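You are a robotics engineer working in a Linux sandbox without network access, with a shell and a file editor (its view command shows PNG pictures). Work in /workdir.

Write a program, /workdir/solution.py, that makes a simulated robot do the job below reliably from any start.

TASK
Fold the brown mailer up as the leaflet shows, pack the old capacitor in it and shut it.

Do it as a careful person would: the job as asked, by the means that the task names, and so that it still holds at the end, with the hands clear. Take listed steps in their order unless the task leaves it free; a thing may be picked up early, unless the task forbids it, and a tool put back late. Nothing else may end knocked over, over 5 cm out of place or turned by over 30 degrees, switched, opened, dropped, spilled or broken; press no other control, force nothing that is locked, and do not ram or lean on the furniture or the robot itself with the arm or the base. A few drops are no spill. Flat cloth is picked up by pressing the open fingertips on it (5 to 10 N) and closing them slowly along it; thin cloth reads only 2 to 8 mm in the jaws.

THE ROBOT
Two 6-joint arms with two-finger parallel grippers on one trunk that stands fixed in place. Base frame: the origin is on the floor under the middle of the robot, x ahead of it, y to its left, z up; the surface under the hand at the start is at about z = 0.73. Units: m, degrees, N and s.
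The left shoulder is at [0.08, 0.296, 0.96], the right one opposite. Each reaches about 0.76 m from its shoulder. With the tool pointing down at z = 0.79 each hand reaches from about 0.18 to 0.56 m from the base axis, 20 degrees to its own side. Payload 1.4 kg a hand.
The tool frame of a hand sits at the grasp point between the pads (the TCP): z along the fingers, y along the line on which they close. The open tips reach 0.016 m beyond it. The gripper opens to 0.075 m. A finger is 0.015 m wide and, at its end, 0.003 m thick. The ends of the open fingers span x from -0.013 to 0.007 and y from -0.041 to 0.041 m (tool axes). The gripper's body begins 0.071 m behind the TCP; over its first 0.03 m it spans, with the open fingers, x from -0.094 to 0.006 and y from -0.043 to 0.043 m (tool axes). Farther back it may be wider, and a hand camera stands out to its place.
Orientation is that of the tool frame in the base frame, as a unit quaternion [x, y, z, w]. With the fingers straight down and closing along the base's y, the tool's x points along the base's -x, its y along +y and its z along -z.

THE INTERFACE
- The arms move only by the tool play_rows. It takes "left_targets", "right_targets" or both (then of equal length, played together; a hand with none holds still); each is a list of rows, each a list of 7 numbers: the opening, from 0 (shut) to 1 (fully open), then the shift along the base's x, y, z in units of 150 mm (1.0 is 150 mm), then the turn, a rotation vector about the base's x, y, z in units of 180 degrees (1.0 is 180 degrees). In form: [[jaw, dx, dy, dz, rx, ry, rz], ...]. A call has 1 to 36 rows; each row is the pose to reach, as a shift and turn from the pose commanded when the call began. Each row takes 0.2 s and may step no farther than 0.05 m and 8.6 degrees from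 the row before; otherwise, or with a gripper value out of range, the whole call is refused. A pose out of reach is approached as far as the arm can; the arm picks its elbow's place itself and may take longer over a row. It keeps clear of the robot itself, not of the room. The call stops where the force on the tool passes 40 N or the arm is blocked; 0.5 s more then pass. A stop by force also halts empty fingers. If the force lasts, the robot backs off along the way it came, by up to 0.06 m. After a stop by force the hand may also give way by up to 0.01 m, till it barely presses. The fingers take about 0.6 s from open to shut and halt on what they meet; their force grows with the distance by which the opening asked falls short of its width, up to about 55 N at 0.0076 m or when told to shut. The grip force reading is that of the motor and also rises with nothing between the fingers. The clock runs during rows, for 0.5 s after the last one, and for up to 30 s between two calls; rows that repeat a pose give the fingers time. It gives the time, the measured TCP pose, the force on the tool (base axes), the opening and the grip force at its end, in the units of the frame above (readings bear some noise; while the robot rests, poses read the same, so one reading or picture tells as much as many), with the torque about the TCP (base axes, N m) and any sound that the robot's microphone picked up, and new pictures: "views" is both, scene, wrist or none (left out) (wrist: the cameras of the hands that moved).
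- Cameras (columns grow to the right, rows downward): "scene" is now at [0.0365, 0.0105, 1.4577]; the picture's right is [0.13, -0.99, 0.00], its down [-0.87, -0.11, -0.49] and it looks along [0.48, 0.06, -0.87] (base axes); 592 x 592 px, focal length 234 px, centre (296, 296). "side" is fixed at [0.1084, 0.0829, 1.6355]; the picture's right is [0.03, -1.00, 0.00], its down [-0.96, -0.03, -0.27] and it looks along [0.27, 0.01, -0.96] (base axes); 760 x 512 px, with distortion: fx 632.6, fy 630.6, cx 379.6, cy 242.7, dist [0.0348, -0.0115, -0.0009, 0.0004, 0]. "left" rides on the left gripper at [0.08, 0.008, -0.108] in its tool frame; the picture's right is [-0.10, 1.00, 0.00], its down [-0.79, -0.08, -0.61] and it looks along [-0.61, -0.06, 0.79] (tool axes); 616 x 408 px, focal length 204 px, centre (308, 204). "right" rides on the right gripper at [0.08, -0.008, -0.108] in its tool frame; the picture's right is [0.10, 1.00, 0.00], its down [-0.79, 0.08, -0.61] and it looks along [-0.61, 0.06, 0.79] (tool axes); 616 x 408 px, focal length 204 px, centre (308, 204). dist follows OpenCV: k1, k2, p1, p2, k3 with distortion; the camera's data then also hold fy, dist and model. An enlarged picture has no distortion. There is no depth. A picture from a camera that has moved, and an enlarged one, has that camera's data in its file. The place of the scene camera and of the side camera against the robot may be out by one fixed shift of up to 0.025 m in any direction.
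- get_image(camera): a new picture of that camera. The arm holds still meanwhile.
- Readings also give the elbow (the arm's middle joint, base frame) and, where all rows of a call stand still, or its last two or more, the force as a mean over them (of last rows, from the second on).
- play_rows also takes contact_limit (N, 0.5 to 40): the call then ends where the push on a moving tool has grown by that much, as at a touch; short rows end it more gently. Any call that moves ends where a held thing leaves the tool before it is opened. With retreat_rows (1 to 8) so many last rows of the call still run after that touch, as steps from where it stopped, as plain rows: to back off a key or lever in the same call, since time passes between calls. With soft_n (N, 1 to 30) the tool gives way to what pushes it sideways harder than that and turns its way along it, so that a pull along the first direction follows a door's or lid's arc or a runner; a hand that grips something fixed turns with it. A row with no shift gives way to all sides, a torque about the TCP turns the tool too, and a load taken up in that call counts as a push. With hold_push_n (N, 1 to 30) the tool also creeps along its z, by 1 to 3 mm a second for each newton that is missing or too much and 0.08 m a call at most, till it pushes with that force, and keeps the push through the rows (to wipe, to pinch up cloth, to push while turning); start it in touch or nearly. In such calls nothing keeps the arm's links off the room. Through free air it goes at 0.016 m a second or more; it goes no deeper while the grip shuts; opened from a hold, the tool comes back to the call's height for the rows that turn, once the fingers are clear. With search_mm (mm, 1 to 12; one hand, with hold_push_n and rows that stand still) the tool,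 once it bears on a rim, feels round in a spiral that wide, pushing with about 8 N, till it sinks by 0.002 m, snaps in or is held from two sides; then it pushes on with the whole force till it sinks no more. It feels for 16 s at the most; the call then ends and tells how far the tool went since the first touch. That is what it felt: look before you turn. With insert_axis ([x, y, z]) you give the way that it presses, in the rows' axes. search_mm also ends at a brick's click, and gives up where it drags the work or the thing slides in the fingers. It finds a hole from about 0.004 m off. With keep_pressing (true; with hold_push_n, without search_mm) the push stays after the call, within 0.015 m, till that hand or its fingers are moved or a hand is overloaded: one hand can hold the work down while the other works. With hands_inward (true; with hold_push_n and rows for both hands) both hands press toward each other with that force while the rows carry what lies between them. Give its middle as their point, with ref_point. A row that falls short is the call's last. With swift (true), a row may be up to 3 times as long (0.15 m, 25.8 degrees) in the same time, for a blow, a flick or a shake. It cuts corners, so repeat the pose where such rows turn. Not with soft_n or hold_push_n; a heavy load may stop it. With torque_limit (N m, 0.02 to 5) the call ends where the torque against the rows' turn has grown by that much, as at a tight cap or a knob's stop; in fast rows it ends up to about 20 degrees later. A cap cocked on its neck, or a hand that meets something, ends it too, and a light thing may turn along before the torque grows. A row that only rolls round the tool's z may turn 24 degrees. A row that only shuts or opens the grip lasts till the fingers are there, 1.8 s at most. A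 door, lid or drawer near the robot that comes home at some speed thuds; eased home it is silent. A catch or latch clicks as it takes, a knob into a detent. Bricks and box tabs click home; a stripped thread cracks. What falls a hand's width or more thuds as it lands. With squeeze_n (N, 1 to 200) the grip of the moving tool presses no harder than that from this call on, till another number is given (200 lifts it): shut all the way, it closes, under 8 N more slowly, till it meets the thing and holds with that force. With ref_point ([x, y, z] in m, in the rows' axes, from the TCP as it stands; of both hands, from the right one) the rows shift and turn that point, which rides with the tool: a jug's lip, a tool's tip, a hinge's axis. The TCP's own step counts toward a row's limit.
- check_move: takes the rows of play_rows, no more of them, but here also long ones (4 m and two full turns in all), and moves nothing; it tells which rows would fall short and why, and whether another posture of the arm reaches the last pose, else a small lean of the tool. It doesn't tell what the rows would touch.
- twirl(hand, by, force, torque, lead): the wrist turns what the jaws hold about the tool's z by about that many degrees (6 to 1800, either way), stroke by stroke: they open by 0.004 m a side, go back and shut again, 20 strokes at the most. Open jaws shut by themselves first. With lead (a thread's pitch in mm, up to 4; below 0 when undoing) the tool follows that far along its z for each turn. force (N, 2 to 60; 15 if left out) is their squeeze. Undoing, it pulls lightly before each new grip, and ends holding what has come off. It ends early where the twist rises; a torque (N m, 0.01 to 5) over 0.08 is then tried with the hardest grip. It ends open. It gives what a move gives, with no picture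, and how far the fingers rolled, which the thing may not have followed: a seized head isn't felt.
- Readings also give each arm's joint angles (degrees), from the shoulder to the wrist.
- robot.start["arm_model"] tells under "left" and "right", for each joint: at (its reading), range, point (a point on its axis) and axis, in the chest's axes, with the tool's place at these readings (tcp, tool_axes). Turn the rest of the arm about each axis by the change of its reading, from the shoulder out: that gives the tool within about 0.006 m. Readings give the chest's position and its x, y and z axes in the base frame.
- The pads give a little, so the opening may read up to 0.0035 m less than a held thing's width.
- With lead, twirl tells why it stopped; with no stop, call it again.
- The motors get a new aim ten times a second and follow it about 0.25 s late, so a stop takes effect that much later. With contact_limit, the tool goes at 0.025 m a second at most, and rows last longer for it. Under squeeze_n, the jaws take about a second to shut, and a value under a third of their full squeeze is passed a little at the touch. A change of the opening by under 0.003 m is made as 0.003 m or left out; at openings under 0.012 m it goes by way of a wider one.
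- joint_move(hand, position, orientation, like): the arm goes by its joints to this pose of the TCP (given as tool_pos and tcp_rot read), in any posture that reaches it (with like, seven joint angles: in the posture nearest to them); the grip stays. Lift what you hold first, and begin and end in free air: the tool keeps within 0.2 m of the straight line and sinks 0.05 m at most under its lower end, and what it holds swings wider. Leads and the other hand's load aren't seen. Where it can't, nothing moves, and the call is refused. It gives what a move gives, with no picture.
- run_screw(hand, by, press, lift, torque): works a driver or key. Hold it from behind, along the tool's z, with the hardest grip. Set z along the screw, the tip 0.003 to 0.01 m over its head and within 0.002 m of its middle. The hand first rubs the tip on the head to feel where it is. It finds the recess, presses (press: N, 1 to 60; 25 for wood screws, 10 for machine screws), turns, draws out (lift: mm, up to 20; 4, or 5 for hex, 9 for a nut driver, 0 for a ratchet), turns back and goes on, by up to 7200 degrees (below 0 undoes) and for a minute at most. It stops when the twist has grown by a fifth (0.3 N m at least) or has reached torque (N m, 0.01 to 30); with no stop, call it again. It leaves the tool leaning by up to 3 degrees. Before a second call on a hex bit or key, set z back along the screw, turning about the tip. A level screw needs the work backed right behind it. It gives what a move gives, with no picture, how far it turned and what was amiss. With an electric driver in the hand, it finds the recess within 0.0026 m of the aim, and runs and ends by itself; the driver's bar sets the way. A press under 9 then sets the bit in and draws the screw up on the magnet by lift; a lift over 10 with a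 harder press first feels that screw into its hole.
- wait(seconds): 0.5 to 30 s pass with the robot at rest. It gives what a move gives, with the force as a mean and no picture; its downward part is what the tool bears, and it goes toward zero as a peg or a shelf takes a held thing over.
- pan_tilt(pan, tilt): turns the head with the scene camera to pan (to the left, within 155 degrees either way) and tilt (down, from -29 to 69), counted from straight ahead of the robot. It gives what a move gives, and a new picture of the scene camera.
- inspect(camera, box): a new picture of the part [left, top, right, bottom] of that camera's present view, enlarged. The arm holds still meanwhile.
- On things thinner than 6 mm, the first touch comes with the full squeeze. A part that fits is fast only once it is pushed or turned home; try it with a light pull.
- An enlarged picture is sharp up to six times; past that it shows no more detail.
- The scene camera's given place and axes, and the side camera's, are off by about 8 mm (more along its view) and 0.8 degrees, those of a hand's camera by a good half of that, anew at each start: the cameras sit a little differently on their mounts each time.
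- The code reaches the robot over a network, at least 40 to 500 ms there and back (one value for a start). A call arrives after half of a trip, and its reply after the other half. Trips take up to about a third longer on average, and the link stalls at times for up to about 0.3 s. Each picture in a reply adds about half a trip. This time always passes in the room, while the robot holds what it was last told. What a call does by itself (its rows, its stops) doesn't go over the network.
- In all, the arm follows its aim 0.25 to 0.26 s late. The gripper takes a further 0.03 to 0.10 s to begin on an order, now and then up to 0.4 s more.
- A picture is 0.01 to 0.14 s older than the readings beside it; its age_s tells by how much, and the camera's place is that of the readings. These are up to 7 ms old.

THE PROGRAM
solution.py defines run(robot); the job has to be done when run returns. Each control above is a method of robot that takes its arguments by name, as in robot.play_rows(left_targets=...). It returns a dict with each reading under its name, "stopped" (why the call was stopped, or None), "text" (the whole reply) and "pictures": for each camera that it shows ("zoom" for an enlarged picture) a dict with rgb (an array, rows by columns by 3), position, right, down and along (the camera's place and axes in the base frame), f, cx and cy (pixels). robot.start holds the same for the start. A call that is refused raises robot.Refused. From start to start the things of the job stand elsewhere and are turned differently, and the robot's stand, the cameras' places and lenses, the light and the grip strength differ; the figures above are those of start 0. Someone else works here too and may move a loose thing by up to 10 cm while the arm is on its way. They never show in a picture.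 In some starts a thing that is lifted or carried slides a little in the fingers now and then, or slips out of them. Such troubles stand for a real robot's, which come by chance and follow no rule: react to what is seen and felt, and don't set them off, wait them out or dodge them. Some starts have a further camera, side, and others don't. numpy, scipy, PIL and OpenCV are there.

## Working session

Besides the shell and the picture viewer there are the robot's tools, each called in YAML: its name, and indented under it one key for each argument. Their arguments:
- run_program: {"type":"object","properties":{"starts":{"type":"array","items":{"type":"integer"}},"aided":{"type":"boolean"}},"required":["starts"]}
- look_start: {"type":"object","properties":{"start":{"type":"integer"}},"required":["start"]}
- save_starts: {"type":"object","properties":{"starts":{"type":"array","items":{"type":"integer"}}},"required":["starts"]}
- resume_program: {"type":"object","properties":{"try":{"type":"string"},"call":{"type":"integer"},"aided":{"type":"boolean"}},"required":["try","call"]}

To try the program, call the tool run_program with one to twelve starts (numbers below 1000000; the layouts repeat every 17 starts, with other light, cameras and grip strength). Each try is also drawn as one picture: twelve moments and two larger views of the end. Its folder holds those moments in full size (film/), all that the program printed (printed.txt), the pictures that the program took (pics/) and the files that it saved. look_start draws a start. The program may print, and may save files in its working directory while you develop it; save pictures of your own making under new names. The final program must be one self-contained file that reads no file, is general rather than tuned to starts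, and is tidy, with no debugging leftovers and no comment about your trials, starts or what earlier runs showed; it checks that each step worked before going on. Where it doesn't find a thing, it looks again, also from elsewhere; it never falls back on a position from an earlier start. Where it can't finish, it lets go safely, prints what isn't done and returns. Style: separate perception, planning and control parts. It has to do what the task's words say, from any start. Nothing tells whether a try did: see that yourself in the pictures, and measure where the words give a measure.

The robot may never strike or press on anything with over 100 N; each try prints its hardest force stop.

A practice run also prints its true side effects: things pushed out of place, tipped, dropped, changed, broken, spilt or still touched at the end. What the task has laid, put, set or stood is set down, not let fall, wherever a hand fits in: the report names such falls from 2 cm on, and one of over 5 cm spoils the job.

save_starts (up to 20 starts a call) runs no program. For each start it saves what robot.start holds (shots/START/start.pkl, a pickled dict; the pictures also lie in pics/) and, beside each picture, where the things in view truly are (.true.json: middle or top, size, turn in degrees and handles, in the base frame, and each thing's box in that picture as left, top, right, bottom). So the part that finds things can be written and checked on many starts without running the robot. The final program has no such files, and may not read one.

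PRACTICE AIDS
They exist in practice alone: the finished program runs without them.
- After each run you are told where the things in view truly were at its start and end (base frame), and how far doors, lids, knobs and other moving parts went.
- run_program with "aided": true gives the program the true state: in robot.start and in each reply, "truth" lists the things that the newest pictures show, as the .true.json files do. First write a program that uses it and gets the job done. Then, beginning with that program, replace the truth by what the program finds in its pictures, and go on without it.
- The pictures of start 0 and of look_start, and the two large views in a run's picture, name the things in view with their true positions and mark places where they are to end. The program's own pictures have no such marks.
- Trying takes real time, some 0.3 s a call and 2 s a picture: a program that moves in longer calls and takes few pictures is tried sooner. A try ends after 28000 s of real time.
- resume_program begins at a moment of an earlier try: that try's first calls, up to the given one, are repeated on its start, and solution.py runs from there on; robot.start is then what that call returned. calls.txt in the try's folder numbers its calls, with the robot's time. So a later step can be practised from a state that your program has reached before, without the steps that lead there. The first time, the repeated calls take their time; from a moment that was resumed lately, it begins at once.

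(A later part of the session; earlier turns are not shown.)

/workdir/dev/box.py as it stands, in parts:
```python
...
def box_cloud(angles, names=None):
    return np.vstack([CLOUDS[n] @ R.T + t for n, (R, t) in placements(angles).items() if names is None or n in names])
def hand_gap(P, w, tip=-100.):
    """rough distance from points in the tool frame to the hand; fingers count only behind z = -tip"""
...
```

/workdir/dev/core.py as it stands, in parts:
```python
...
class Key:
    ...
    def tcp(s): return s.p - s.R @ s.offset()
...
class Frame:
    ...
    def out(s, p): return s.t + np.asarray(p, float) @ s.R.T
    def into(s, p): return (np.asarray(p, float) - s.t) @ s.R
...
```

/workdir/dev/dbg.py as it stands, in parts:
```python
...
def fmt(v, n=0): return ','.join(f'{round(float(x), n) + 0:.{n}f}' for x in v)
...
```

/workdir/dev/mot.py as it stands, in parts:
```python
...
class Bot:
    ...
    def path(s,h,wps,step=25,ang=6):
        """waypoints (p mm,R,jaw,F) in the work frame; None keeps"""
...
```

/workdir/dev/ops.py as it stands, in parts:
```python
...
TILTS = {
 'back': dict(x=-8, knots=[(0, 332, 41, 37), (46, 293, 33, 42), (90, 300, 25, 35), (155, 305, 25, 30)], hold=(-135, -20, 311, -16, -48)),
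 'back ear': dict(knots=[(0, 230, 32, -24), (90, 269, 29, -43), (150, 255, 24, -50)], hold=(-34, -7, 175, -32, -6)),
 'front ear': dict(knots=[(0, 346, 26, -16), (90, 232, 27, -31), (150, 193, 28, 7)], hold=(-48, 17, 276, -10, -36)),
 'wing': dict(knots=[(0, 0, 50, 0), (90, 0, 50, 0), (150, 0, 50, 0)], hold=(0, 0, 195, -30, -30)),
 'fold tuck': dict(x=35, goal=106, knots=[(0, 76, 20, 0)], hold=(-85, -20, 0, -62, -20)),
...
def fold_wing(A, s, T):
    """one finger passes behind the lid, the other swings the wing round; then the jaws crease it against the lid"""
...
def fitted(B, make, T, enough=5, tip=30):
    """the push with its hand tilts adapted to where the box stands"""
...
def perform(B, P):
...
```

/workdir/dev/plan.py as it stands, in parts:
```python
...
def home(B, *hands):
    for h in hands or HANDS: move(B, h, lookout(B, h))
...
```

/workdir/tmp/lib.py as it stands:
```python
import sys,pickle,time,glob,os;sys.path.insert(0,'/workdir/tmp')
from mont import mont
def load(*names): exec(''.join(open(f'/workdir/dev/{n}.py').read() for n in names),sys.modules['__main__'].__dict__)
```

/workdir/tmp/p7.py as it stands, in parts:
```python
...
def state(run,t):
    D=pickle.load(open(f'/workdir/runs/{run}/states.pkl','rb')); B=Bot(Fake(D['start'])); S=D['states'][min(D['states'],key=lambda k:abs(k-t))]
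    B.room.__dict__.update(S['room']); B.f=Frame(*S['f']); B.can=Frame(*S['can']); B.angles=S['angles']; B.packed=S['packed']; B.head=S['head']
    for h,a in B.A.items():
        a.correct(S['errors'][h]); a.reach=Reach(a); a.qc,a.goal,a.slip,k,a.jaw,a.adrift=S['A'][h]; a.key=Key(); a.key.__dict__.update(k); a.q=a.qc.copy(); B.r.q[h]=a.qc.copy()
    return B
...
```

```bash
cd /workdir; awk '/^## folding the wings/{p=1} p' runs/077_start24/log.txt | cut -c1-170 | head -50; echo; awk '/^## folding the wings/{p=1} p' runs/077_start27/log.txt | cut -c1-170 | head -70
```

```text
## folding the wings call 439 @844
  fitted 7->7 
   hold p -9,0,44 e -8,-1,5 F 1,0,-16 |  @850
   in p -113,63,95 e -2,-1,-4 F 2,1,0 w 40 |  @863
   push p -37,71,105 e 5,9,6 F 3,-2,1 w 28 | bw=92 l=14 llw=21 box 13,-5,1 y2 t0 @868
   clamp p -40,63,104 e 2,3,5 F -1,-2,0 w 14 | l=7 box 13,-5,1 y2 t0 @872
   out p -122,66,118 e 1,-1,0 F -2,-1,1 w 70 | l=3 box 12,-8,1 y5 t0 @876
   = 404,-6 yaw -87.2 can 406,-5,733 -87 fw=90 bw=88 tf=22 rfe=90 rbe=90 row=90 rwt=92 riw=87 lfe=90 lbe=90 low=90 lwt=81 liw=98 llw=20 call 458
## folding the wings call 458 @888
  fitted 4->5 [[0, 0, 8], [16, 8, 16], [16, 0, 0], [0, 0, 0]]
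   hold p -10,1,44 e -9,-1,4 F 1,0,-15 | tf=22 @894
   in p -111,52,97 e -1,-2,-3 F 3,2,-1 w 40 |  @903
   push p -35,72,107 e 7,10,8 F 3,-2,0 w 30 | l=18 @908
   clamp p -38,64,104 e 4,4,4 F 0,0,0 w 14 | l=11 @912
   out p -128,67,114 e -3,0,-2 F 0,0,1 w 70 | l=6 @916
   = 403,-6 yaw -86.9 can 405,-5,733 -86 fw=90 bw=88 tf=17 rfe=90 rbe=90 row=90 rwt=92 riw=87 lfe=90 lbe=90 low=90 lwt=81 liw=98 llw=21 call 476
## folding the wings call 476 @927
  fitted 4->5 [[0, 0, 8], [16, 8, 16], [16, 0, 0], [0, 0, 0]]
   hold p -9,0,43 e -9,-1,4 F 1,-1,-14 | tf=17 @934
   in p -110,51,96 e -1,-3,-4 F 2,1,-1 w 40 |  @942
   push p -35,69,114 e 7,7,14 F 3,-2,-2 w 30 | l=18 @947
   clamp p -37,61,106 e 5,1,7 F -1,-1,-1 w 14 | l=12 @950
   out p -125,66,114 e 1,-1,-1 F -1,0,1 w 70 | l=7 @954
   = 402,-6 yaw -86.5 can 405,-5,733 -86 fw=90 bw=88 tf=16 rfe=90 rbe=90 row=90 rwt=92 riw=87 lfe=90 lbe=90 low=90 lwt=81 liw=98 llw=21 call 494
## folding the wings call 494 @966
  fitted 3->6 [[-16, 0, 12], [8, 0, 4], [24, 4, -4], [0, 0, 0]]
   hold p -10,1,44 e -9,-2,4 F 1,-1,-15 |  @973
   in p -112,53,97 e -3,-1,-3 F 3,1,-1 w 40 |  @982
   push p -36,72,112 e 6,10,13 F 3,-2,0 w 32 | l=17 @987
   clamp p -41,64,106 e 1,4,7 F -1,-1,0 w 14 | l=9 @990
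   out p -124,66,116 e -1,-2,-2 F -1,0,1 w 70 | l=7 @994
   = 401,-6 yaw -85.7 can 404,-4,733 -86 fw=90 bw=88 tf=16 rfe=90 rbe=90 row=90 rwt=92 riw=87 lfe=90 lbe=90 low=90 lwt=81 liw=98 llw=22 call 512
## folding the wings call 512 @1006
  fitted 2->6 [[-16, 0, 12], [8, 0, 4], [24, 0, -4], [0, 0, 0]]
   hold p -7,6,44 e -5,3,4 F 2,-3,-12 |  @1013
   in p -112,52,100 e -3,-2,0 F 4,2,-1 w 40 |  @1023
   push p -34,71,112 e 8,9,13 F 3,-2,-1 w 29 | l=14 llw=23 @1028
   clamp p -36,61,108 e 6,1,8 F -1,0,0 w 14 | l=10 @1031
   out p -123,69,119 e 0,1,1 F -1,0,1 w 70 | l=7 @1035
   = 400,-6 yaw -85.4 can 403,-4,733 -86 fw=90 bw=88 tf=16 rfe=90 rbe=90 row=90 rwt=92 riw=87 lfe=90 lbe=90 low=90 lwt=81 liw=98 llw=22 call 530
end

## folding the wings call 425 @844
  fitted 7->7 
   hold p -4,6,45 e -3,3,5 F 2,-3,-12 |  @850
   in p -110,60,94 e 1,-3,-6 F 0,-1,0 w 40 | bw=90 llw=2 @858
   push p -30,53,102 e 12,-7,3 F 0,-2,0 w 21 | l=2 llw=155 @864
   clamp p -37,55,102 e 5,-3,3 F -3,-2,-1 w 13 | l=-0 llw=166 @868
   out p -128,65,115 e -5,-2,-3 F -1,-3,1 w 70 | llw=86 @872
   = 414,11 yaw -88.8 can 416,12,733 92 fw=90 bw=89 tf=30 rfe=90 rbe=90 row=89 rwt=91 riw=88 lfe=90 lbe=90 low=89 lwt=89 liw=90 llw=86 call 443
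## folding the wings call 443 @884
  fitted 7->7 
   hold p 6,3,45 e 6,1,5 F -1,-1,-15 |  @891
   in p 112,61,96 e 1,-2,-4 F -1,0,0 w 40 |  @899
   push p 43,77,112 e 1,16,13 F -6,-1,-2 w 30 | bw=92 l=17 tf=25 rlw=20 @904
   clamp p 46,66,104 e 4,8,5 F 1,-2,-1 w 14 | l=14 @908
   out p 125,67,118 e 2,1,-1 F 1,-1,1 w 70 | l=8 rlw=24 box 0,-5,1 y-13 t0 @912
   = 409,11 yaw -102.0 can 413,11,733 79 fw=90 bw=91 l=6 tf=23 rfe=90 rbe=90 row=89 rwt=91 riw=88 rlw=19 lfe=90 lbe=90 low=89 lwt=89 liw=90 llw=86 call 461
## folding the wings call 461 @925
  fitted -13->6 [[24, 0, 20], [40, 0, 16], [32, 0, 16], [0, 0, 0]]
   hold p 5,8,44 e 6,4,4 F -2,-3,-12 | l=6 rlw=19 @932
   in p 111,43,98 e 1,-1,-1 F -3,1,-1 w 40 |  @940
   push p 34,49,107 e -8,-2,7 F -4,1,-1 w 29 | rlw=148 @944
   clamp p 37,50,105 e -5,1,5 F 1,0,-1 w 12 | l=8 rlw=168 box 7,-3,1 y11 t0 @953
   out p 118,59,129 e -3,0,8 F 2,0,0 w 70 | l=6 rlw=97 box 7,-3,1 y10 t0 @957
   = 445,-9 yaw -86.0 can 449,-3,733 89 fw=90 bw=90 l=3 tf=24 rfe=90 rbe=90 row=89 rwt=91 riw=88 rlw=97 lfe=90 lbe=90 low=89 lwt=89 liw=90 llw=86 call 483
## folding the tuck flap call 483 @970
  fitted 7->7 
   hold p -9,55,91 e 66,71,37 F -21,-30,66 | l=45 tf=31 box 11,6,1 y-0 t0 @978
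   in p 37,39,166 e 2,-3,-3 F 1,-2,3 w 60 |  box 11,6,1 y-0 t0 @981
   pinch p 34,45,169 e -1,3,0 F 0,-1,1 |  box 11,6,1 y-0 t0 @987
   push p 46,97,140 e 11,4,-7 F 0,0,0 |  box 11,6,1 y-0 t0 @990
   out p 53,32,204 e -1,2,3 F 1,-2,2 w 45 |  box 11,6,1 y-0 t0 @996
   = 452,-20 yaw -86.5 can 450,-11,733 90 fw=90 bw=92 l=26 tf=31 rfe=90 rbe=90 row=89 rwt=91 riw=88 rlw=97 lfe=90 lbe=90 low=89 lwt=89 liw=90 llw=86 call 501
## folding the tuck flap call 501 @1007
  fitted 7->7 
   hold p -14,53,86 e 61,69,33 F -13,-23,55 |  @1015
   in p 31,-8,157 e -4,0,5 F -2,9,-5 w 60 |  @1021
   pinch p 32,-6,156 e -3,2,4 F -1,4,-3 |  @1026
   push p 42,95,146 e 7,6,-1 F 0,2,-1 |  @1030
   out p 51,24,203 e -3,0,3 F 1,-2,1 w 45 |  @1035
   = 451,-20 yaw -86.3 can 450,-11,733 90 fw=90 bw=91 l=26 tf=31 rfe=90 rbe=90 row=89 rwt=91 riw=88 rlw=97 lfe=90 lbe=90 low=89 lwt=89 liw=90 llw=86 call 519
## folding the tuck flap call 519 @1046
  fitted 7->7 
   hold p -13,53,87 e 62,69,34 F -11,-22,51 |  @1054
   in p 33,-7,155 e -2,0,3 F -2,7,-4 w 60 |  @1060
   pinch p 34,-5,152 e -1,1,-1 F -1,2,-1 |  @1065
   push p 45,95,142 e 10,4,-5 F -1,4,-1 |  @1069
   out p 54,28,202 e 0,2,1 F 2,-6,4 w 45 |  @1074
   = 451,-20 yaw -86.3 can 449,-11,733 90 fw=90 bw=91 l=26 tf=31 rfe=90 rbe=90 row=89 rwt=91 riw=88 rlw=97 lfe=90 lbe=90 low=89 lwt=89 liw=90 llw=86 call 537
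## folding the tuck flap call 537 @1085
  fitted 7->7 
   hold p -13,51,88 e 62,67,34 F -9,-21,49 |  @1093
   in p 35,-8,156 e 0,-2,4 F -1,5,-3 w 60 |  @1098
   pinch p 33,-4,153 e -2,2,0 F -1,2,-1 |  @1104
   push p 45,96,142 e 10,5,-5 F -1,3,-1 |  @1108
   out p 54,27,203 e 0,0,3 F 1,-5,4 w 45 |  @1113
   = 451,-20 yaw -86.3 can 449,-11,733 90 fw=90 bw=91 l=26 tf=31 rfe=90 rbe=90 row=89 rwt=91 riw=88 rlw=97 lfe=90 lbe=90 low=89 lwt=89 liw=90 llw=86 call 555
end
```

```bash
cd /workdir; for s in 20 22 23 25 26 28 30 34; do echo == $s; awk '/^## folding the wings/{p=1} p' runs/077_start$s/log.txt | grep -v -e '^   in' -e fitted -e '^   hold' | cut -c1-150 | sed 's/ call [0-9]*//; s/can [-0-9,]* [-0-9]* .*/…/' | awk '/^## folding the tuck/{exit} 1' ; done
```

```text
== 20
## folding the wings @1119
   push p -32,53,105 e 10,-3,6 F 1,-2,0 w 29 | llw=141 @1142
   clamp p -36,51,106 e 6,-2,6 F -3,0,0 w 12 | llw=167 @1149
   out p -121,57,120 e 2,-5,1 F -2,0,1 w 70 | l=0 llw=96 @1154
   = 434,18 yaw -94.6 …
## folding the wings @1168
   reply: time_s: 1194.2
left_tool_pos: [0.4197, 0.0199, 0.7785]
left_tcp_rot: [0.599, 0.721, -0.049, 0.344]
left_wrist_force: [2.8, -1.2, 12.3]
left_ft_torque: [-0.08, -0.18, -0.03]
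left_opening: 0.0
left_grasp_force: 45.4
left_joint angles: [39.3, 33.4, 0.0, 121.0, -14.8, 84.4, -38.1]
left_elbow: [0.188, 0.195, 1.18]
right_tool_pos: [0.5413, -0.0174, 0.9122]
right_tcp_rot: [0.614, 0.746, 0.183, -0.184]
ri
FAILED a hand fell short of its aim
  backing off: the right hand cannot reach [542. -23. 921.]
  backing off: the right hand cannot reach [541. -20. 922.]
   = 441,21 yaw -90.3 …
## folding the wings @1213
   push p 33,55,104 e -9,-6,5 F -3,0,0 w 30 | l=1 rlw=144 @1237
   clamp p 36,56,104 e -6,-2,4 F 3,0,0 w 15 | rlw=166 @1242
   out p 122,66,119 e 2,-2,-2 F 1,0,1 w 70 | l=-1 rlw=91 @1246
   = 441,21 yaw -90.3 …
== 22
## folding the wings @932
   push p -33,55,102 e 9,-3,2 F 2,-2,-1 w 30 | llw=140 @949
   clamp p -36,54,103 e 6,-2,3 F -3,-1,0 w 14 | llw=165 @954
   out p -122,65,118 e 0,1,0 F -2,-1,1 w 70 | l=-1 llw=92 @958
   = 457,-3 yaw -95.3 …
## folding the wings @969
   reply: time_s: 980.8
left_tool_pos: [0.4364, 0.0233, 0.7767]
left_tcp_rot: [0.591, 0.728, -0.058, 0.343]
left_wrist_force: [2.2, -0.9, 13.2]
left_ft_torque: [-0.07, -0.13, -0.07]
left_opening: 0.0
left_grasp_force: 38.3
left_joint angles: [36.9, 35.3, 0.0, 117.7, -13.1, 82.3, -38.4]
left_elbow: [0.1981, 0.1961, 1.1749]
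right_tool_pos: [0.575, -0.1164, 0.9646]
right_tcp_rot: [0.605, 0.766, 0.207, -0.064]

FAILED a hand fell short of its aim
   = 457,-3 yaw -95.5 …
## folding the wings @996
   push p 42,63,103 e 0,4,4 F -5,-1,-1 w 32 | bw=92 l=6 rlw=24 box -39,-16,1 y-1 t0 @1014
   clamp p 40,55,99 e -2,-2,0 F 0,0,0 w 14 | l=1 box -39,-16,1 y-1 t0 @1018
   out p 125,64,115 e -1,-1,0 F 1,-1,1 w 70 |  box -39,-16,1 y-1 t0 @1022
   = 445,37 yaw -97.1 …
## folding the wings @1033
   push p 34,55,105 e -8,-4,6 F -3,0,0 w 30 | l=-0 rlw=145 @1052
   clamp p 38,56,104 e -4,-2,5 F 2,0,0 w 14 | rlw=166 @1056
   out p 121,65,118 e -1,0,-2 F 2,-1,2 w 70 | rlw=88 @1059
   = 445,37 yaw -97.1 …
== 23
## folding the wings @1126
   push p -34,55,103 e 8,2,3 F 2,-2,0 w 29 | llw=140 @1149
   clamp p -38,52,104 e 4,1,5 F -2,-1,0 w 13 | llw=166 box -2,0,1 y1 t0 @1156
   out p -127,58,117 e -4,-1,-3 F 0,0,1 w 70 | llw=96 box -2,0,1 y1 t0 @1160
   = 432,26 yaw -96.8 …
## folding the wings @1175
   reply: time_s: 1188.5
left_tool_pos: [0.4166, 0.0292, 0.7803]
left_tcp_rot: [0.612, 0.707, -0.063, 0.349]
left_wrist_force: [1.0, -1.3, 14.4]
left_ft_torque: [-0.07, -0.09, -0.01]
left_opening: 0.0
left_grasp_force: 44.9
left_joint angles: [37.5, 31.8, 0.0, 123.9, -16.5, 81.0, -40.9]
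left_elbow: [0.1859, 0.203, 1.184]
right_tool_pos: [0.5311, -0.0804, 0.9993]
right_tcp_rot: [0.303, 0.93, 0.2, 0.056]
righ
FAILED a hand fell short of its aim
   = 432,26 yaw -96.8 …
## folding the wings @1210
   push p 31,54,105 e -11,-5,5 F -2,0,0 w 29 | l=1 rlw=148 @1234
   clamp p 35,53,105 e -7,-5,5 F 3,0,0 w 15 | rlw=167 @1238
   out p 121,65,119 e 0,0,-1 F 2,-1,2 w 70 | l=-1 rlw=91 @1242
   = 432,26 yaw -96.8 …
== 25
## folding the wings @940
   push p -34,55,104 e 8,-6,5 F 3,0,-1 w 29 | bw=90 llw=142 @958
   clamp p -35,55,105 e 7,-4,6 F -2,1,0 w 12 | llw=167 @962
   out p -124,66,116 e -1,-1,-2 F -1,0,1 w 70 | l=-2 llw=89 @966
   = 412,4 yaw -89.4 …
## folding the wings @976
   push p 34,56,104 e -8,-4,4 F -3,0,0 w 30 | rlw=140 @998
   clamp p 35,57,104 e -7,-1,5 F 3,0,0 w 15 | fw=90 l=-1 rlw=163 @1002
   out p 122,65,118 e -1,0,-1 F 2,-1,2 w 70 | rlw=88 @1006
   = 412,4 yaw -89.4 …
== 26
## folding the wings @1068
   push p -32,55,103 e 10,-6,3 F 3,0,-1 w 29 | bw=90 llw=142 @1087
   clamp p -38,55,101 e 4,-4,1 F -2,0,-1 w 14 | llw=164 @1091
   out p -126,69,116 e -3,3,-3 F 0,0,1 w 70 | llw=88 @1095
   = 420,8 yaw -89.4 …
## folding the wings @1105
   push p 32,56,105 e -10,-5,5 F -3,0,0 w 29 | rlw=146 @1127
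   clamp p 37,54,103 e -5,-5,4 F 3,-1,1 w 14 | l=2 rlw=167 @1131
   out p 118,65,120 e -1,-1,-2 F 2,-1,2 w 70 | l=-2 rlw=89 @1135
   = 420,8 yaw -89.4 …
== 28
## folding the wings @1321
   push p -33,55,104 e 9,-3,4 F 3,0,-1 w 29 | llw=142 @1342
   clamp p -34,55,105 e 8,-1,5 F -4,-1,0 w 14 | llw=164 @1346
   out p -124,64,118 e -2,0,-1 F -1,-1,1 w 70 | llw=88 @1350
   = 416,6 yaw -90.3 …
## folding the wings @1363
   push p 31,55,106 e -11,-4,7 F -3,0,-1 w 28 | rlw=145 @1383
   clamp p 34,53,105 e -8,-3,5 F 3,0,0 w 14 | rlw=166 @1387
   out p 125,63,114 e 0,0,-2 F 1,0,1 w 70 | l=-1 rlw=89 @1391
   = 416,6 yaw -90.3 …
== 30
## folding the wings @960
   push p -33,55,105 e 9,-4,5 F 3,0,-1 w 30 | bw=90 llw=141 @983
   clamp p -35,55,104 e 7,-2,5 F -3,-1,0 w 15 | llw=163 @987
   out p -127,64,117 e -4,-1,-2 F -1,-1,0 w 70 | llw=89 @991
   = 410,7 yaw -91.8 …
## folding the wings @1005
   push p 30,55,106 e -12,-4,6 F -3,1,0 w 30 | rlw=146 @1023
   clamp p 37,55,103 e -5,-1,4 F 2,0,1 w 15 | rlw=166 @1027
   out p 119,63,123 e 1,-1,0 F 1,-1,2 w 70 | rlw=92 @1031
   = 410,7 yaw -91.8 …
== 34
## folding the wings @940
   push p -30,56,104 e 12,-4,5 F 1,-2,0 w 29 | bw=90 llw=141 @959
   clamp p -35,55,104 e 7,-3,5 F -4,-1,0 w 13 | llw=167 @965
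   out p -120,64,118 e 3,-2,0 F -3,-1,2 w 70 | llw=94 @969
   = 439,17 yaw -92.8 …
## folding the wings @980
   reply: time_s: 994.2
left_tool_pos: [0.4217, 0.0226, 0.7776]
left_tcp_rot: [0.595, 0.724, -0.056, 0.344]
left_wrist_force: [2.7, -1.3, 12.0]
left_ft_torque: [-0.15, -0.18, -0.02]
left_opening: 0.0
left_grasp_force: 30.3
left_joint angles: [38.5, 33.6, 0.0, 121.0, -14.8, 83.3, -37.9]
left_elbow: [0.1901, 0.1971, 1.1802]
right_tool_pos: [0.58, -0.0845, 0.9491]
right_tcp_rot: [0.64, 0.722, 0.228, -0.131]
ri
FAILED a hand fell short of its aim
   = 439,17 yaw -92.8 …
## folding the wings @1016
   push p 31,56,103 e -11,-3,3 F -2,0,0 w 28 | l=-0 rlw=148 @1037
   clamp p 36,55,102 e -6,-2,3 F 2,-1,0 w 13 | rlw=168 @1041
   out p 124,65,116 e 0,1,-1 F 2,-1,1 w 70 | rlw=90 @1045
   = 439,17 yaw -92.8 …
```

```bash
cd /workdir; sed -n 478,503p runs/077_start22/calls.txt | cut -c1-260; ls runs/077_start22/pics | tail -30
```

```text
478 950.8 s play_rows
479 952.5 s play_rows
480 953.6 s wait
481 954.4 s play_rows
482 958.2 s play_rows
483 959.0 s joint_move
484 961.8 s play_rows
485 964.2 s play_rows
486 967.6 s play_rows
487 968.7 s wait
488 968.8 s inspect
489 968.9 s inspect
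490 969.0 s inspect
491 974.5 s play_rows
492 977.8 s play_rows
493 980.8 s play_rows
494 983.8 s play_rows
495 984.6 s joint_move
496 989.8 s play_rows
497 990.6 s joint_move
498 995.0 s play_rows
499 996.1 s wait
500 996.2 s inspect
501 996.4 s inspect
502 996.5 s inspect
503 1001.8 s play_rows
553_zoom.json
553_zoom.png
554_zoom.json
554_zoom.png
555_zoom.json
555_zoom.png
570_zoom.json
570_zoom.png
571_zoom.json
571_zoom.png
572_zoom.json
572_zoom.png
588_zoom.json
588_zoom.png
589_zoom.json
589_zoom.png
590_zoom.json
590_zoom.png
606_zoom.json
606_zoom.png
607_zoom.json
607_zoom.png
608_zoom.json
608_zoom.png
627_zoom.json
627_zoom.png
628_zoom.json
628_zoom.png
629_zoom.json
629_zoom.png
```

```bash
cd /workdir; cat tmp/mont.py; cat tmp/p7.py; python3 - <<'P'
import sys;sys.path.insert(0,'tmp')
import cv2,glob,numpy as np
fs=sorted(glob.glob('runs/077_start22/pics/*_zoom.png'))
print([f.split('/')[-1][:3] for f in fs][-30:])
P
```

```text
import sys,cv2,numpy as np
def mont(files,out,cols=3,scale=1.0,labels=None):
    ims=[]
    for i,f in enumerate(files):
        im=cv2.imread(f) if isinstance(f,str) else f
        im=cv2.resize(im,None,fx=scale,fy=scale,interpolation=cv2.INTER_AREA if scale<1 else cv2.INTER_CUBIC)
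        lab=labels[i] if labels else (f.split('/')[-1] if isinstance(f,str) else str(i))
        cv2.putText(im,lab,(4,16),cv2.FONT_HERSHEY_SIMPLEX,0.5,(0,255,255),1)
        ims.append(im)
    h=max(i.shape[0] for i in ims);w=max(i.shape[1] for i in ims)
    rows=(len(ims)+cols-1)//cols
    M=np.zeros((h*rows,w*cols,3),np.uint8)
    for k,im in enumerate(ims):
        r,c=divmod(k,cols);M[r*h:r*h+im.shape[0],c*w:c*w+im.shape[1]]=im
    cv2.imwrite(out,M)
if __name__=='__main__':
    mont(sys.argv[4:],sys.argv[1],int(sys.argv[2]),float(sys.argv[3]))
from lib import *
import json
src=open('/workdir/tmp/dry.py').read().split("os.chdir")[0]; exec(src)
DBG.log=sys.stdout
def state(run,t):
    D=pickle.load(open(f'/workdir/runs/{run}/states.pkl','rb')); B=Bot(Fake(D['start'])); S=D['states'][min(D['states'],key=lambda k:abs(k-t))]
    B.room.__dict__.update(S['room']); B.f=Frame(*S['f']); B.can=Frame(*S['can']); B.angles=S['angles']; B.packed=S['packed']; B.head=S['head']
    for h,a in B.A.items():
        a.correct(S['errors'][h]); a.reach=Reach(a); a.qc,a.goal,a.slip,k,a.jaw,a.adrift=S['A'][h]; a.key=Key(); a.key.__dict__.update(k); a.q=a.qc.copy(); B.r.q[h]=a.qc.copy()
    return B
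if __name__=='__main__':
  for run,t in (('077_start27',970),('077_start32',1225),('077_start25',1020)):
    B=state(run,t); P=fitted(B,lambda T:fold_tuck(B.angles,T),TILTS['fold tuck'],tip=48); a=B.A['left']; rows=route(B,'left',B.f.key(lifted(P.hold,40,UP)))
    print(run,B.f.t,B.f.yaw,np.degrees(a.K.lim).round().tolist()); C=a.commands(rows+[B.f.key(P.hold)])
    for c in C[::4]+C[-2:]: print(np.degrees(c[0]).round(),B.f.into(c[3].p).round())
['446', '447', '464', '465', '466', '498', '499', '500', '503', '518', '519', '520', '540', '541', '542', '553', '554', '555', '570', '571', '572', '588', '589', '590', '606', '607', '608', '627', '628', '629']
```

```bash
cd /workdir; for s in 22 34 20; do echo == $s; awk '/^## packing/{p=1} p' runs/077_start$s/log.txt | grep -v -e '^left_' -e '^right_' | cut -c1-150 | sed 's/ call [0-9]*//; s/ fw=90.*//' | awk '/^## folding the tuck/{exit} 1' ; done
```

```text
== 22
## packing the capacitor @899
pack 180 (0, 0, 1) 9
over p -3,-12,93 e -3,-1,0 F 1,1,0 w 52 | tf=51 @922
down p 3,-1,24 e 3,-2,-3 F 0,0,-1 w 52 |  @924
   = 413,19 yaw -89.1 can 415,19,733 91 fw=92 bw=90 tf=54 rfe=89 rbe=89 row=89 rwt=89 riw=90 lfe=89 lbe=89 low=89 lwt=89 liw=90
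## folding the wings @932
  fitted 7->7 
   hold p -3,5,44 e -3,3,4 F 2,-3,-12 | tf=54 @939
   in p -110,59,94 e 0,-1,-5 F 0,-3,0 w 40 | bw=90 l=1 llw=3 @944
   push p -33,55,102 e 9,-3,2 F 2,-2,-1 w 30 | llw=140 @949
   clamp p -36,54,103 e 6,-2,3 F -3,-1,0 w 14 | llw=165 @954
   out p -122,65,118 e 0,1,0 F -2,-1,1 w 70 | l=-1 llw=92 @958
   = 457,-3 yaw -95.3 can 452,14,733 81
## folding the wings @969
  fitted 2->6 [[-8, 0, 12], [8, 0, 4], [24, -4, -4], [0, 0, 0]]
   hold p -14,-4,45 e 3,2,5 F -1,-2,-14 | tf=44 @978
   reply: time_s: 980.8

FAILED a hand fell short of its aim
   = 457,-3 yaw -95.5 can 453,12,733 81
## folding the wings @996
  fitted 2->5 [[0, 0, 8], [16, 8, 16], [16, 0, 0], [0, 0, 0]]
   hold p -13,-2,45 e 2,3,6 F -1,-1,-15 |  @1005
   in p 111,61,98 e 0,-1,-1 F -2,1,-1 w 40 | rlw=3 @1010
   push p 42,63,103 e 0,4,4 F -5,-1,-1 w 32 | bw=92 l=6 rlw=24 box -39,-16,1 y-1 t0 @1014
   clamp p 40,55,99 e -2,-2,0 F 0,0,0 w 14 | l=1 box -39,-16,1 y-1 t0 @1018
   out p 125,64,115 e -1,-1,0 F 1,-1,1 w 70 |  box -39,-16,1 y-1 t0 @1022
   = 445,37 yaw -97.1 can 453,23,733 81
## folding the wings @1033
  fitted -8->3 [[0, 0, 12], [16, -4, 8], [24, 0, -4], [-16, 0, 0]]
   hold p 15,14,44 e 2,4,5 F -2,-3,-13 |  @1043
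   in p 109,49,98 e 0,-1,-2 F -1,1,-1 w 40 |  @1048
   push p 34,55,105 e -8,-4,6 F -3,0,0 w 30 | l=-0 rlw=145 @1052
   clamp p 38,56,104 e -4,-2,5 F 2,0,0 w 14 | rlw=166 @1056
   out p 121,65,118 e -1,0,-2 F 2,-1,2 w 70 | rlw=88 @1059
   = 445,37 yaw -97.1 can 457,21,733 77
== 34
## packing the capacitor @911
pack 0 (0, 0, -1) 10
over p -1,-11,93 e -1,0,0 F 0,-1,4 w 52 |  @930
down p 0,-1,34 e 0,-2,7 F 0,2,-5 w 52 |  @933
   = 421,8 yaw -89.1 can 420,6,733 -90 fw=88 bw=90 tf=30 rfe=90 rbe=88 row=89 rwt=88 riw=92 lfe=90 lbe=90 low=89 lwt=88 liw=91
## folding the wings @940
  fitted 7->7 
   hold p -6,-1,44 e -7,-1,5 F 1,-1,-15 |  @947
   in p -111,61,94 e 0,-2,-5 F 0,-2,0 w 40 | l=1 llw=3 @953
   push p -30,56,104 e 12,-4,5 F 1,-2,0 w 29 | bw=90 llw=141 @959
   clamp p -35,55,104 e 7,-3,5 F -4,-1,0 w 13 | llw=167 @965
   out p -120,64,118 e 3,-2,0 F -3,-1,2 w 70 | llw=94 @969
   = 439,17 yaw -92.8 can 435,13,733 -93 fw=89 bw=90 tf=25 rfe=90 rbe=90 row=89 rwt=88 riw=92 lfe=90 lbe=90 low=89 lwt=88 liw=91 llw=94
## folding the wings @980
  fitted 1->5 [[-8, 0, 12], [8, 4, 8], [16, 0, -8], [0, 0, 0]]
   hold p 7,-1,44 e 2,2,5 F -1,-2,-14 | l=-1 tf=25 @988
   reply: time_s: 994.2
ri
FAILED a hand fell short of its aim
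   = 439,17 yaw -92.8 can 435,13,733 -93 fw=89 bw=90 tf=25 rfe=90 rbe=90 row=89 rwt=88 riw=92 lfe=90 lbe=90 low=89 lwt=88 liw=91 llw=94
## folding the wings @1016
  fitted 1->5 [[-8, 0, 12], [8, 4, 8], [16, 0, -8], [0, 0, 0]]
   hold p 8,-1,44 e 4,2,4 F -1,-2,-14 |  @1025
   in p 111,62,100 e 1,1,1 F -1,0,-1 w 40 | l=1 rlw=3 @1033
   push p 31,56,103 e -11,-3,3 F -2,0,0 w 28 | l=-0 rlw=148 @1037
   clamp p 36,55,102 e -6,-2,3 F 2,-1,0 w 13 | rlw=168 @1041
   out p 124,65,116 e 0,1,-1 F 2,-1,1 w 70 | rlw=90 @1045
   = 439,17 yaw -92.8 can 435,13,733 -93
== 20
## packing the capacitor @1084
pack 180 (0, 0, 1) 10
over p 0,-11,94 e 0,0,1 F 0,0,1 w 52 |  @1109
down p 1,-1,29 e 1,-2,2 F 0,1,-3 w 52 |  @1112
   = 411,6 yaw -87.2 can 413,3,733 93 fw=88 bw=92 tf=29 rfe=90 rbe=90 row=90 rwt=94 riw=86 lfe=90 lbe=90 low=90 lwt=80 liw=99
## folding the wings @1119
  fitted 5->5 
   hold p -2,3,43 e -5,1,3 F 2,-2,-13 |  @1127
   in p -110,57,97 e 1,-1,-3 F -1,-2,0 w 40 | bw=90 l=2 llw=5 @1136
   push p -32,53,105 e 10,-3,6 F 1,-2,0 w 29 | llw=141 @1142
   clamp p -36,51,106 e 6,-2,6 F -3,0,0 w 12 | llw=167 @1149
   out p -121,57,120 e 2,-5,1 F -2,0,1 w 70 | l=0 llw=96 @1154
   = 434,18 yaw -94.6 can 431,13,733 86 fw=88 bw=89 tf=26 rfe=90 rbe=90 row=90 rwt=94 riw=86 lfe=90 lbe=90 low=90 lwt=80 liw=100 llw=96
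## folding the wings @1168
  fitted -2->3 [[-8, 0, 12], [16, -4, 8], [24, 0, -4], [0, 0, 0]]
   hold p 10,1,46 e 5,4,6 F -1,-2,-14 | tf=26 @1178
   in p 39,116,170 e -72,54,71 F -32,42,-5 w 40 |  @1187
   reply: time_s: 1194.2
ri
FAILED a hand fell short of its aim
  backing off: the right hand cannot reach [542. -23. 921.]
  backing off: the right hand cannot reach [541. -20. 922.]
   = 441,21 yaw -90.3 can 434,11,733 83 fw=88 bw=89 tf=22 rfe=90 rbe=90 row=90 rwt=94 riw=86 lfe=90 lbe=90 low=90 lwt=80 liw=100 llw=96
## folding the wings @1213
  fitted 4->5 [[24, 0, 8], [8, -8, 0], [16, 8, 8], [0, 0, 0]]
   hold p 15,-3,46 e 5,4,6 F -1,-2,-14 | l=-1 tf=22 lwt=80 @1222
   in p 112,61,95 e 1,-2,-5 F -1,0,0 w 40 |  @1230
   push p 33,55,104 e -9,-6,5 F -3,0,0 w 30 | l=1 rlw=144 @1237
   clamp p 36,56,104 e -6,-2,4 F 3,0,0 w 15 | rlw=166 @1242
   out p 122,66,119 e 2,-2,-2 F 1,0,1 w 70 | l=-1 rlw=91 @1246
   = 441,21 yaw -90.3 can 434,11,733 83 fw=88 bw=89 tf=23 rfe=90 rbe=90 row=90 rwt=94 riw=86 rlw=91 lfe=90 lbe=90 low=90 lwt=80 liw=100 llw=96
```

```bash
cd /workdir/tmp; cat dry.py; cat > p8.py <<'P'
from p7 import *
for run,t in (('077_start22',932),('077_start25',940)):
    B=state(run,t); A=B.angles; x,y,_=B.f.into(B.can.t); s=-1
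    P=fitted(B,lambda T:fold_wing(A,s,T),{**TILTS['wing'],'hold':(s*x,y)+TILTS['wing']['hold'][2:]})
    _send=B.send
    def send(C,**kw):
        for h,rows in C.items():
            cloud=B.f.out(box_cloud(B.angles)); 
            print(h,len(rows),[ (fmt(B.f.into(r[3].tcp())), round(hand_gap((cloud-r[3].tcp())@r[3].R,r[3].w).min())) for r in rows[::2]])
        return _send(C,**kw)
    B.send=send
    perform(B,P); home(B)
P
OMP_NUM_THREADS=1 python3 p8.py 2>&1 | cut -c1-420
```

```text
# dry run of the job against a perfect fake robot: tmp/dry.py start...
from lib import *
import json, io
load(*'core box see survey plan crease slide push can ops calib job dbg'.split())
LAY={0:(.35,.159,-133,.317,-.072),1:(.527,.273,144,.43,-.101),2:(.372,.198,178,.529,-.173)}
class Fake:
    class Refused(Exception): pass
    def __init__(s,st):
        s.start=st; s.K={h:Chain(st,h) for h in HANDS}; s.q={h:np.radians(st[h+'_joint angles'])[Chain.USED] for h in HANDS}; s.t=0; s.w=dict(left=.075,right=.075); s.thing=0
    def rep(s):
        r=dict(text='click',stopped=None,time_s=s.t); s.t+=.7
        for h in HANDS:
            p,R=s.K[h].fk(s.q[h]); r[h+'_tool_pos']=p/1000; r[h+'_tcp_rot']=Rotation.from_matrix(R).as_quat(); r[h+'_joint angles']=np.insert(np.degrees(s.q[h]),2,0); r[h+'_opening']=max(s.w[h],.0518 if h=='right' and ('capac' in DBG.step) else .003); r[h+'_grasp_force']=0
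        return r
    def joint_move(s,hand,position,orientation,like):
        s.q[hand]=s.K[hand].ik(np.array(position)*1000,Rotation.from_quat(orientation).as_matrix(),np.radians(like)[Chain.USED])[0]; s.t+=2; return s.rep()
    def play_rows(s,**k):
        for h in HANDS:
            p0,R0=s.K[h].fk(s.q[h])
            for row in k.get(h+'_targets',[]):
                row=np.array(row); s.t+=.2; s.w[h]=row[0]*.075; s.q[h],e=s.K[h].ik(p0+row[1:4]*150,expm(row[4:]*np.pi)@R0,s.q[h])
                if e>1: debug('LIMIT',h,np.degrees(s.q[h]).round())
        return s.rep()
    def __getattr__(s,n): return lambda **k:s.rep()
def show(*a): pass
def say(*a): pass
def can_from_hand(B): return B.can
def sense(B):
    home(B,B.busy); home(B)
    if 'sliding' in DBG.step: B.f=Frame(B.f.t+np.r_[rng.normal(0,6,2),0],B.f.yaw+rng.normal(0,2))
    elif B.phase==1: B.f=Frame(B.f.t+np.r_[rng.normal(0,1.5,2),0],B.f.yaw+rng.normal(-.7,1))
    A=B.angles
    if 'curling' in DBG.step or 'front wall' in DBG.step:
        for flap in list(INNER.values())+[FRONT,TUCK]:
            if flap.creases[-1] in B.loose: A[flap.creases[-1]]-=4*(flap.angle(A)<40)
    if 'the lid' in DBG.step: A['lid']=91
    B.loose=set(); debug(f'   = {fmt(B.f.t[:2])} yaw {B.f.yaw:.1f} can {fmt(B.can.t)}', ' '.join(f'{SHORT[k]}={a:.0f}' for k, a in B.angles.items() if abs(a) > 2))
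def calibrate(B):
    for h in HANDS:
        e=rng.normal(0,1,17)*vec(.2,.2,.2,2,1.5,2,0,3,3,.3,.3,3,3,3,.3,.3,.3); e[6]=3.9*e[3]; a=B.A[h]; a.correct(e); a.reach=Reach(a); a.resync(); B.jm(h,ASIDE[h].p,ASIDE[h].R)
    T={t['name'].replace('brown mailer','').strip():t for f in glob.glob(f'/workdir/shots/{sid}/pics/*.true.json') for t in json.load(open(f))['things']}
    DBG.T.update(T); B.f=true_frame(T); B.can=true_can(); DBG.T.clear()
    pic=B.r.start['pictures']['scene']; V=View(pic,*camera_of(pic)); near,right,leaf=ROOMS[sid]
    B.room=Room(near,right,(AREA.x>leaf)&(AREA.y>-100)); B.stations=stations(B); debug('room',near,right,[(f.t[:2].round().tolist(), f.yaw) for f in B.stations])
    for h in HANDS:
        for key in calibration_poses(B,h,7): move(B,h,key)
        move(B,h,ASIDE[h])
ROOMS=pickle.load(open('/workdir/tmp/rooms.pkl','rb'))
os.chdir('/workdir/tmp')
for sid in map(int,sys.argv[1:]):
    rng=np.random.default_rng(sid); DBG.log=open(f'/workdir/tmp/dry{sid}.txt','w'); DBG.t0=time.time(); DBG.step=''; print(sid,end=' ',flush=True)
    try: run(Fake(pickle.load(open(f'/workdir/shots/{sid}/start.pkl','rb'))))
    except Exception: print(traceback.format_exc()[-900:])
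Traceback (most recent call last):
  File "/workdir/tmp/p8.py", line 1, in <module>
    from p7 import *
  File "/workdir/tmp/p7.py", line 4, in <module>
    DBG.log=sys.stdout
    ^^^
NameError: name 'DBG' is not defined
```

```bash
cd /workdir/tmp; sed -i '1s/.*/exec(open("p7.py").read().split("if __name__")[0])/' p8.py; OMP_NUM_THREADS=1 python3 p8.py 2>&1 | cut -c1-420
```

```text
  fitted 7->7 
right 16 [('279,-86,227', 167), ('252,-74,205', 147), ('221,-65,188', 121), ('186,-60,174', 112), ('149,-60,165', 86), ('109,-66,160', 64), ('69,-81,159', 69), ('49,-69,140', 52)]
right 13 [('44,-42,108', 27), ('31,-29,87', 26), ('18,-16,67', 14), ('9,-7,54', 9), ('7,-6,50', 10), ('7,-6,51', 9), ('7,-6,51', 9)]
left 10 [('-282,-101,247', 168), ('-264,-50,232', 141), ('-241,-1,212', 117), ('-213,41,186', 82), ('-182,76,155', 39)]
left 7 [('-165,90,137', 19), ('-150,90,124', 14), ('-134,90,112', 11), ('-127,80,105', 1)]
left 2 [('-127,80,105', 1)]
left 12 [('-126,74,105', 0), ('-123,60,104', 14), ('-112,52,104', 18), ('-99,52,105', 18), ('-88,39,105', 4), ('-64,42,105', 4)]
left 2 [('-58,43,105', 0)]
left 2 [('-58,43,105', 0)]
left 5 [('-58,44,105', 0), ('-58,49,105', 0), ('-58,49,105', 0)]
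left 16 [('-58,46,105', 0), ('-58,39,105', 0), ('-58,34,105', 0), ('-58,34,105', 0), ('-68,28,105', 7), ('-87,29,105', 10), ('-107,29,110', 10), ('-128,29,120', 10)]
left 13 [('-146,24,133', 33), ('-160,13,150', 40), ('-177,-1,165', 60), ('-195,-16,181', 82), ('-215,-33,197', 103), ('-237,-51,213', 125), ('-259,-71,230', 144)]
right 9 [('7,-6,51', 9), ('7,-6,51', 9), ('7,-6,51', 9), ('29,-27,85', 23), ('50,-49,118', 32)]
right 12 [('71,-43,130', 39), ('112,-38,156', 44), ('152,-43,183', 69), ('189,-58,212', 106), ('220,-82,240', 134), ('245,-115,268', 159)]
  fitted 7->7 
right 9 [('277,-28,257', 184), ('228,-12,221', 134), ('172,-9,186', 77), ('111,-21,151', 54), ('50,-50,118', 33)]
right 13 [('44,-43,108', 28), ('31,-30,87', 27), ('18,-17,67', 22), ('9,-8,54', 18), ('7,-7,50', 16), ('7,-7,51', 16), ('7,-7,51', 17)]
left 12 [('-223,-3,281', 137), ('-208,19,258', 113), ('-195,39,234', 90), ('-183,58,208', 67), ('-175,74,181', 51), ('-168,88,152', 26)]
left 7 [('-165,93,137', 19), ('-150,93,124', 13), ('-134,93,111', 10), ('-127,84,105', 1)]
left 2 [('-127,84,105', 1)]
left 13 [('-126,77,105', -1), ('-124,64,105', 12), ('-116,56,105', 18), ('-105,54,105', 15), ('-94,49,106', 9), ('-76,44,105', 2), ('-58,46,105', 0)]
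left 2 [('-58,46,105', 0)]
left 2 [('-58,46,105', 0)]
left 5 [('-58,47,105', 0), ('-58,52,105', 0), ('-58,52,105', 0)]
left 16 [('-58,49,105', 0), ('-58,43,105', 0), ('-58,37,105', 0), ('-58,37,105', 0), ('-68,31,105', 7), ('-87,32,105', 8), ('-107,32,110', 8), ('-128,32,119', 9)]
left 16 [('-143,30,132', 31), ('-154,25,149', 35), ('-167,18,165', 52), ('-183,9,181', 71), ('-202,0,199', 91), ('-222,-11,217', 111), ('-244,-22,236', 132), ('-268,-34,258', 150)]
right 9 [('7,-7,51', 17), ('7,-7,51', 17), ('7,-7,51', 17), ('29,-28,85', 27), ('50,-50,118', 33)]
right 9 [('80,-33,134', 42), ('141,-13,169', 50), ('201,-9,203', 106), ('254,-19,239', 159), ('297,-40,274', 210)]
```

```bash
cd /workdir; for s in 20 22 23 25 26 27 28 30 32 34; do echo "== $s"; grep -n '^## ' runs/077_start$s/log.txt | awk '/rolling|wings|tuck|raising the sides|shutting/{print}' | sed 's/.*## //' | while read l; do c=$(echo $l | sed 's/.*call \([0-9]*\).*/\1/'); echo -n "${l:0:14}: "; awk -v c=$c '$1>=c{ if($4=="inspect") exit; printf "%s", substr($4,1,1)}' runs/077_start$s/calls.txt; echo; done; done 2>&1 | head -100
```

```text
== 20
raising the si: pppppwpppppppw
rolling the si: pppppppppppwppppppppppppppppw
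raising the si: pppppppwpppppppw
rolling the si: ppppppppppppppppppppppppppppppppppppppppppw
folding the wi: ppppppppppwppjpppw
folding the wi: pppppppppjpjpw
folding the wi: ppppppppppppppw
folding the tu: ppppppppppppppw
shutting the l: pppppppppppppppppw
== 22
raising the si: pppppppwpppppppw
rolling the si: pppppppppppppppppppppppppppppw
raising the si: pppppppwpppppppw
rolling the si: ppppppppppppppppppppppppppppw
folding the wi: ppppppppppwppjpppw
folding the wi: ppppjpjpw
folding the wi: pppppppppppppw
folding the wi: pppppppppppppw
folding the tu: pppppppppppppw
shutting the l: pppppppppppppppppw
== 23
raising the si: pppppppwpppppppw
rolling the si: ppppppppppppppppppppppppppppw
raising the si: pppppppwpppppppw
rolling the si: pppppppppppppppppppppppppppppppppppppppppppw
folding the wi: ppppppppppwppjpppw
folding the wi: ppppjppjpw
folding the wi: ppppppppppppppw
folding the tu: ppppppppppppppw
shutting the l: pppppppppppppppppw
== 25
raising the si: ppppppwpppppppw
rolling the si: pppppppppppppppppppppppppppw
raising the si: pppppppwpppppppw
rolling the si: pppppppppppwppppppppppppppw
folding the wi: ppppppppppppppw
folding the wi: ppppppppppppppw
folding the tu: ppppppppppppppw
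shutting the l: pppppppppppppppppw
== 26
raising the si: pppppwpppppppw
rolling the si: ppppppppppppwwpppppppppppppppppppw
raising the si: pppppppwpppppppw
rolling the si: ppppppppppppppppppppppppppppppppppppppppw
folding the wi: ppppppppppppppw
folding the wi: ppppppppppppppw
folding the tu: ppppppppppppppw
shutting the l: pppppppppppppppppw
== 27
raising the si: pppppppwpppppppw
rolling the si: ppppppppppppppppppppppppppppppw
raising the si: pppppppwpppppppw
rolling the si: ppppppppppppppppppppppppppppw
folding the wi: ppppppppppppppw
folding the wi: ppppppppppppppw
folding the wi: pppppppppwpwppjpppw
folding the tu: ppppppppppppppw
folding the tu: ppppppppppppppw
folding the tu: ppppppppppppppw
folding the tu: ppppppppppppppw
== 28
raising the si: pppppwpppppppw
rolling the si: ppppppppppwpppppppppppppppppw
raising the si: pppppppwpppppppw
rolling the si: ppppppppppppppppppppppppppppppppppppppppppppppppppppppppppppppppppjpjpw
rolling the si: pppppppppppppppppppppppppppppppppppppppppppppppppppppppppppppppjpjpw
rolling the si: pppppppppppppppppppppppppppppppppppppppwpppppppppppwppppppppppppppppppjpjpw
rolling the si: ppppppppppppppppppppppppppppw
folding the wi: ppppppppppppppw
folding the wi: ppppppppppppppw
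folding the tu: ppppppppppppppw
shutting the l: pppppppppppppppppw
== 30
raising the si: pppppppwpppppppw
rolling the si: ppppppppppwwppppppppppppppppppw
raising the si: pppppppwpppppppw
rolling the si: ppppppppppppwppppppppppppppw
folding the wi: ppppppppppppppw
folding the wi: ppppppppppppw
folding the tu: ppppppppppppppw
shutting the l: pppppppppppppppppw
== 32
raising the si: pppppppwpppppppw
rolling the si: ppppppppppppppppppppppppw
raising the si: pppppppwpppppppw
rolling the si: ppppppppppppppppppppppppppppppppppppppppppppjpjpw
rolling the si: ppppppppppppppppppppppppw
folding the wi: ppppppppppppppw
folding the wi: ppppppppppppppw
folding the wi: ppppppppppwppjpppw
folding the tu: ppppppppppppppw
shutting the l: pppppppppppppppppw
shutting the l: ppppppppppppppppw
shutting the l: ppppppppppppppppppw
shutting the l: ppppppppppppppppppw
== 34
raising the si: pppppppwpppppppw
rolling the si: ppppppppppppppppppppppppw
raising the si: pppppppwpppppppw
```

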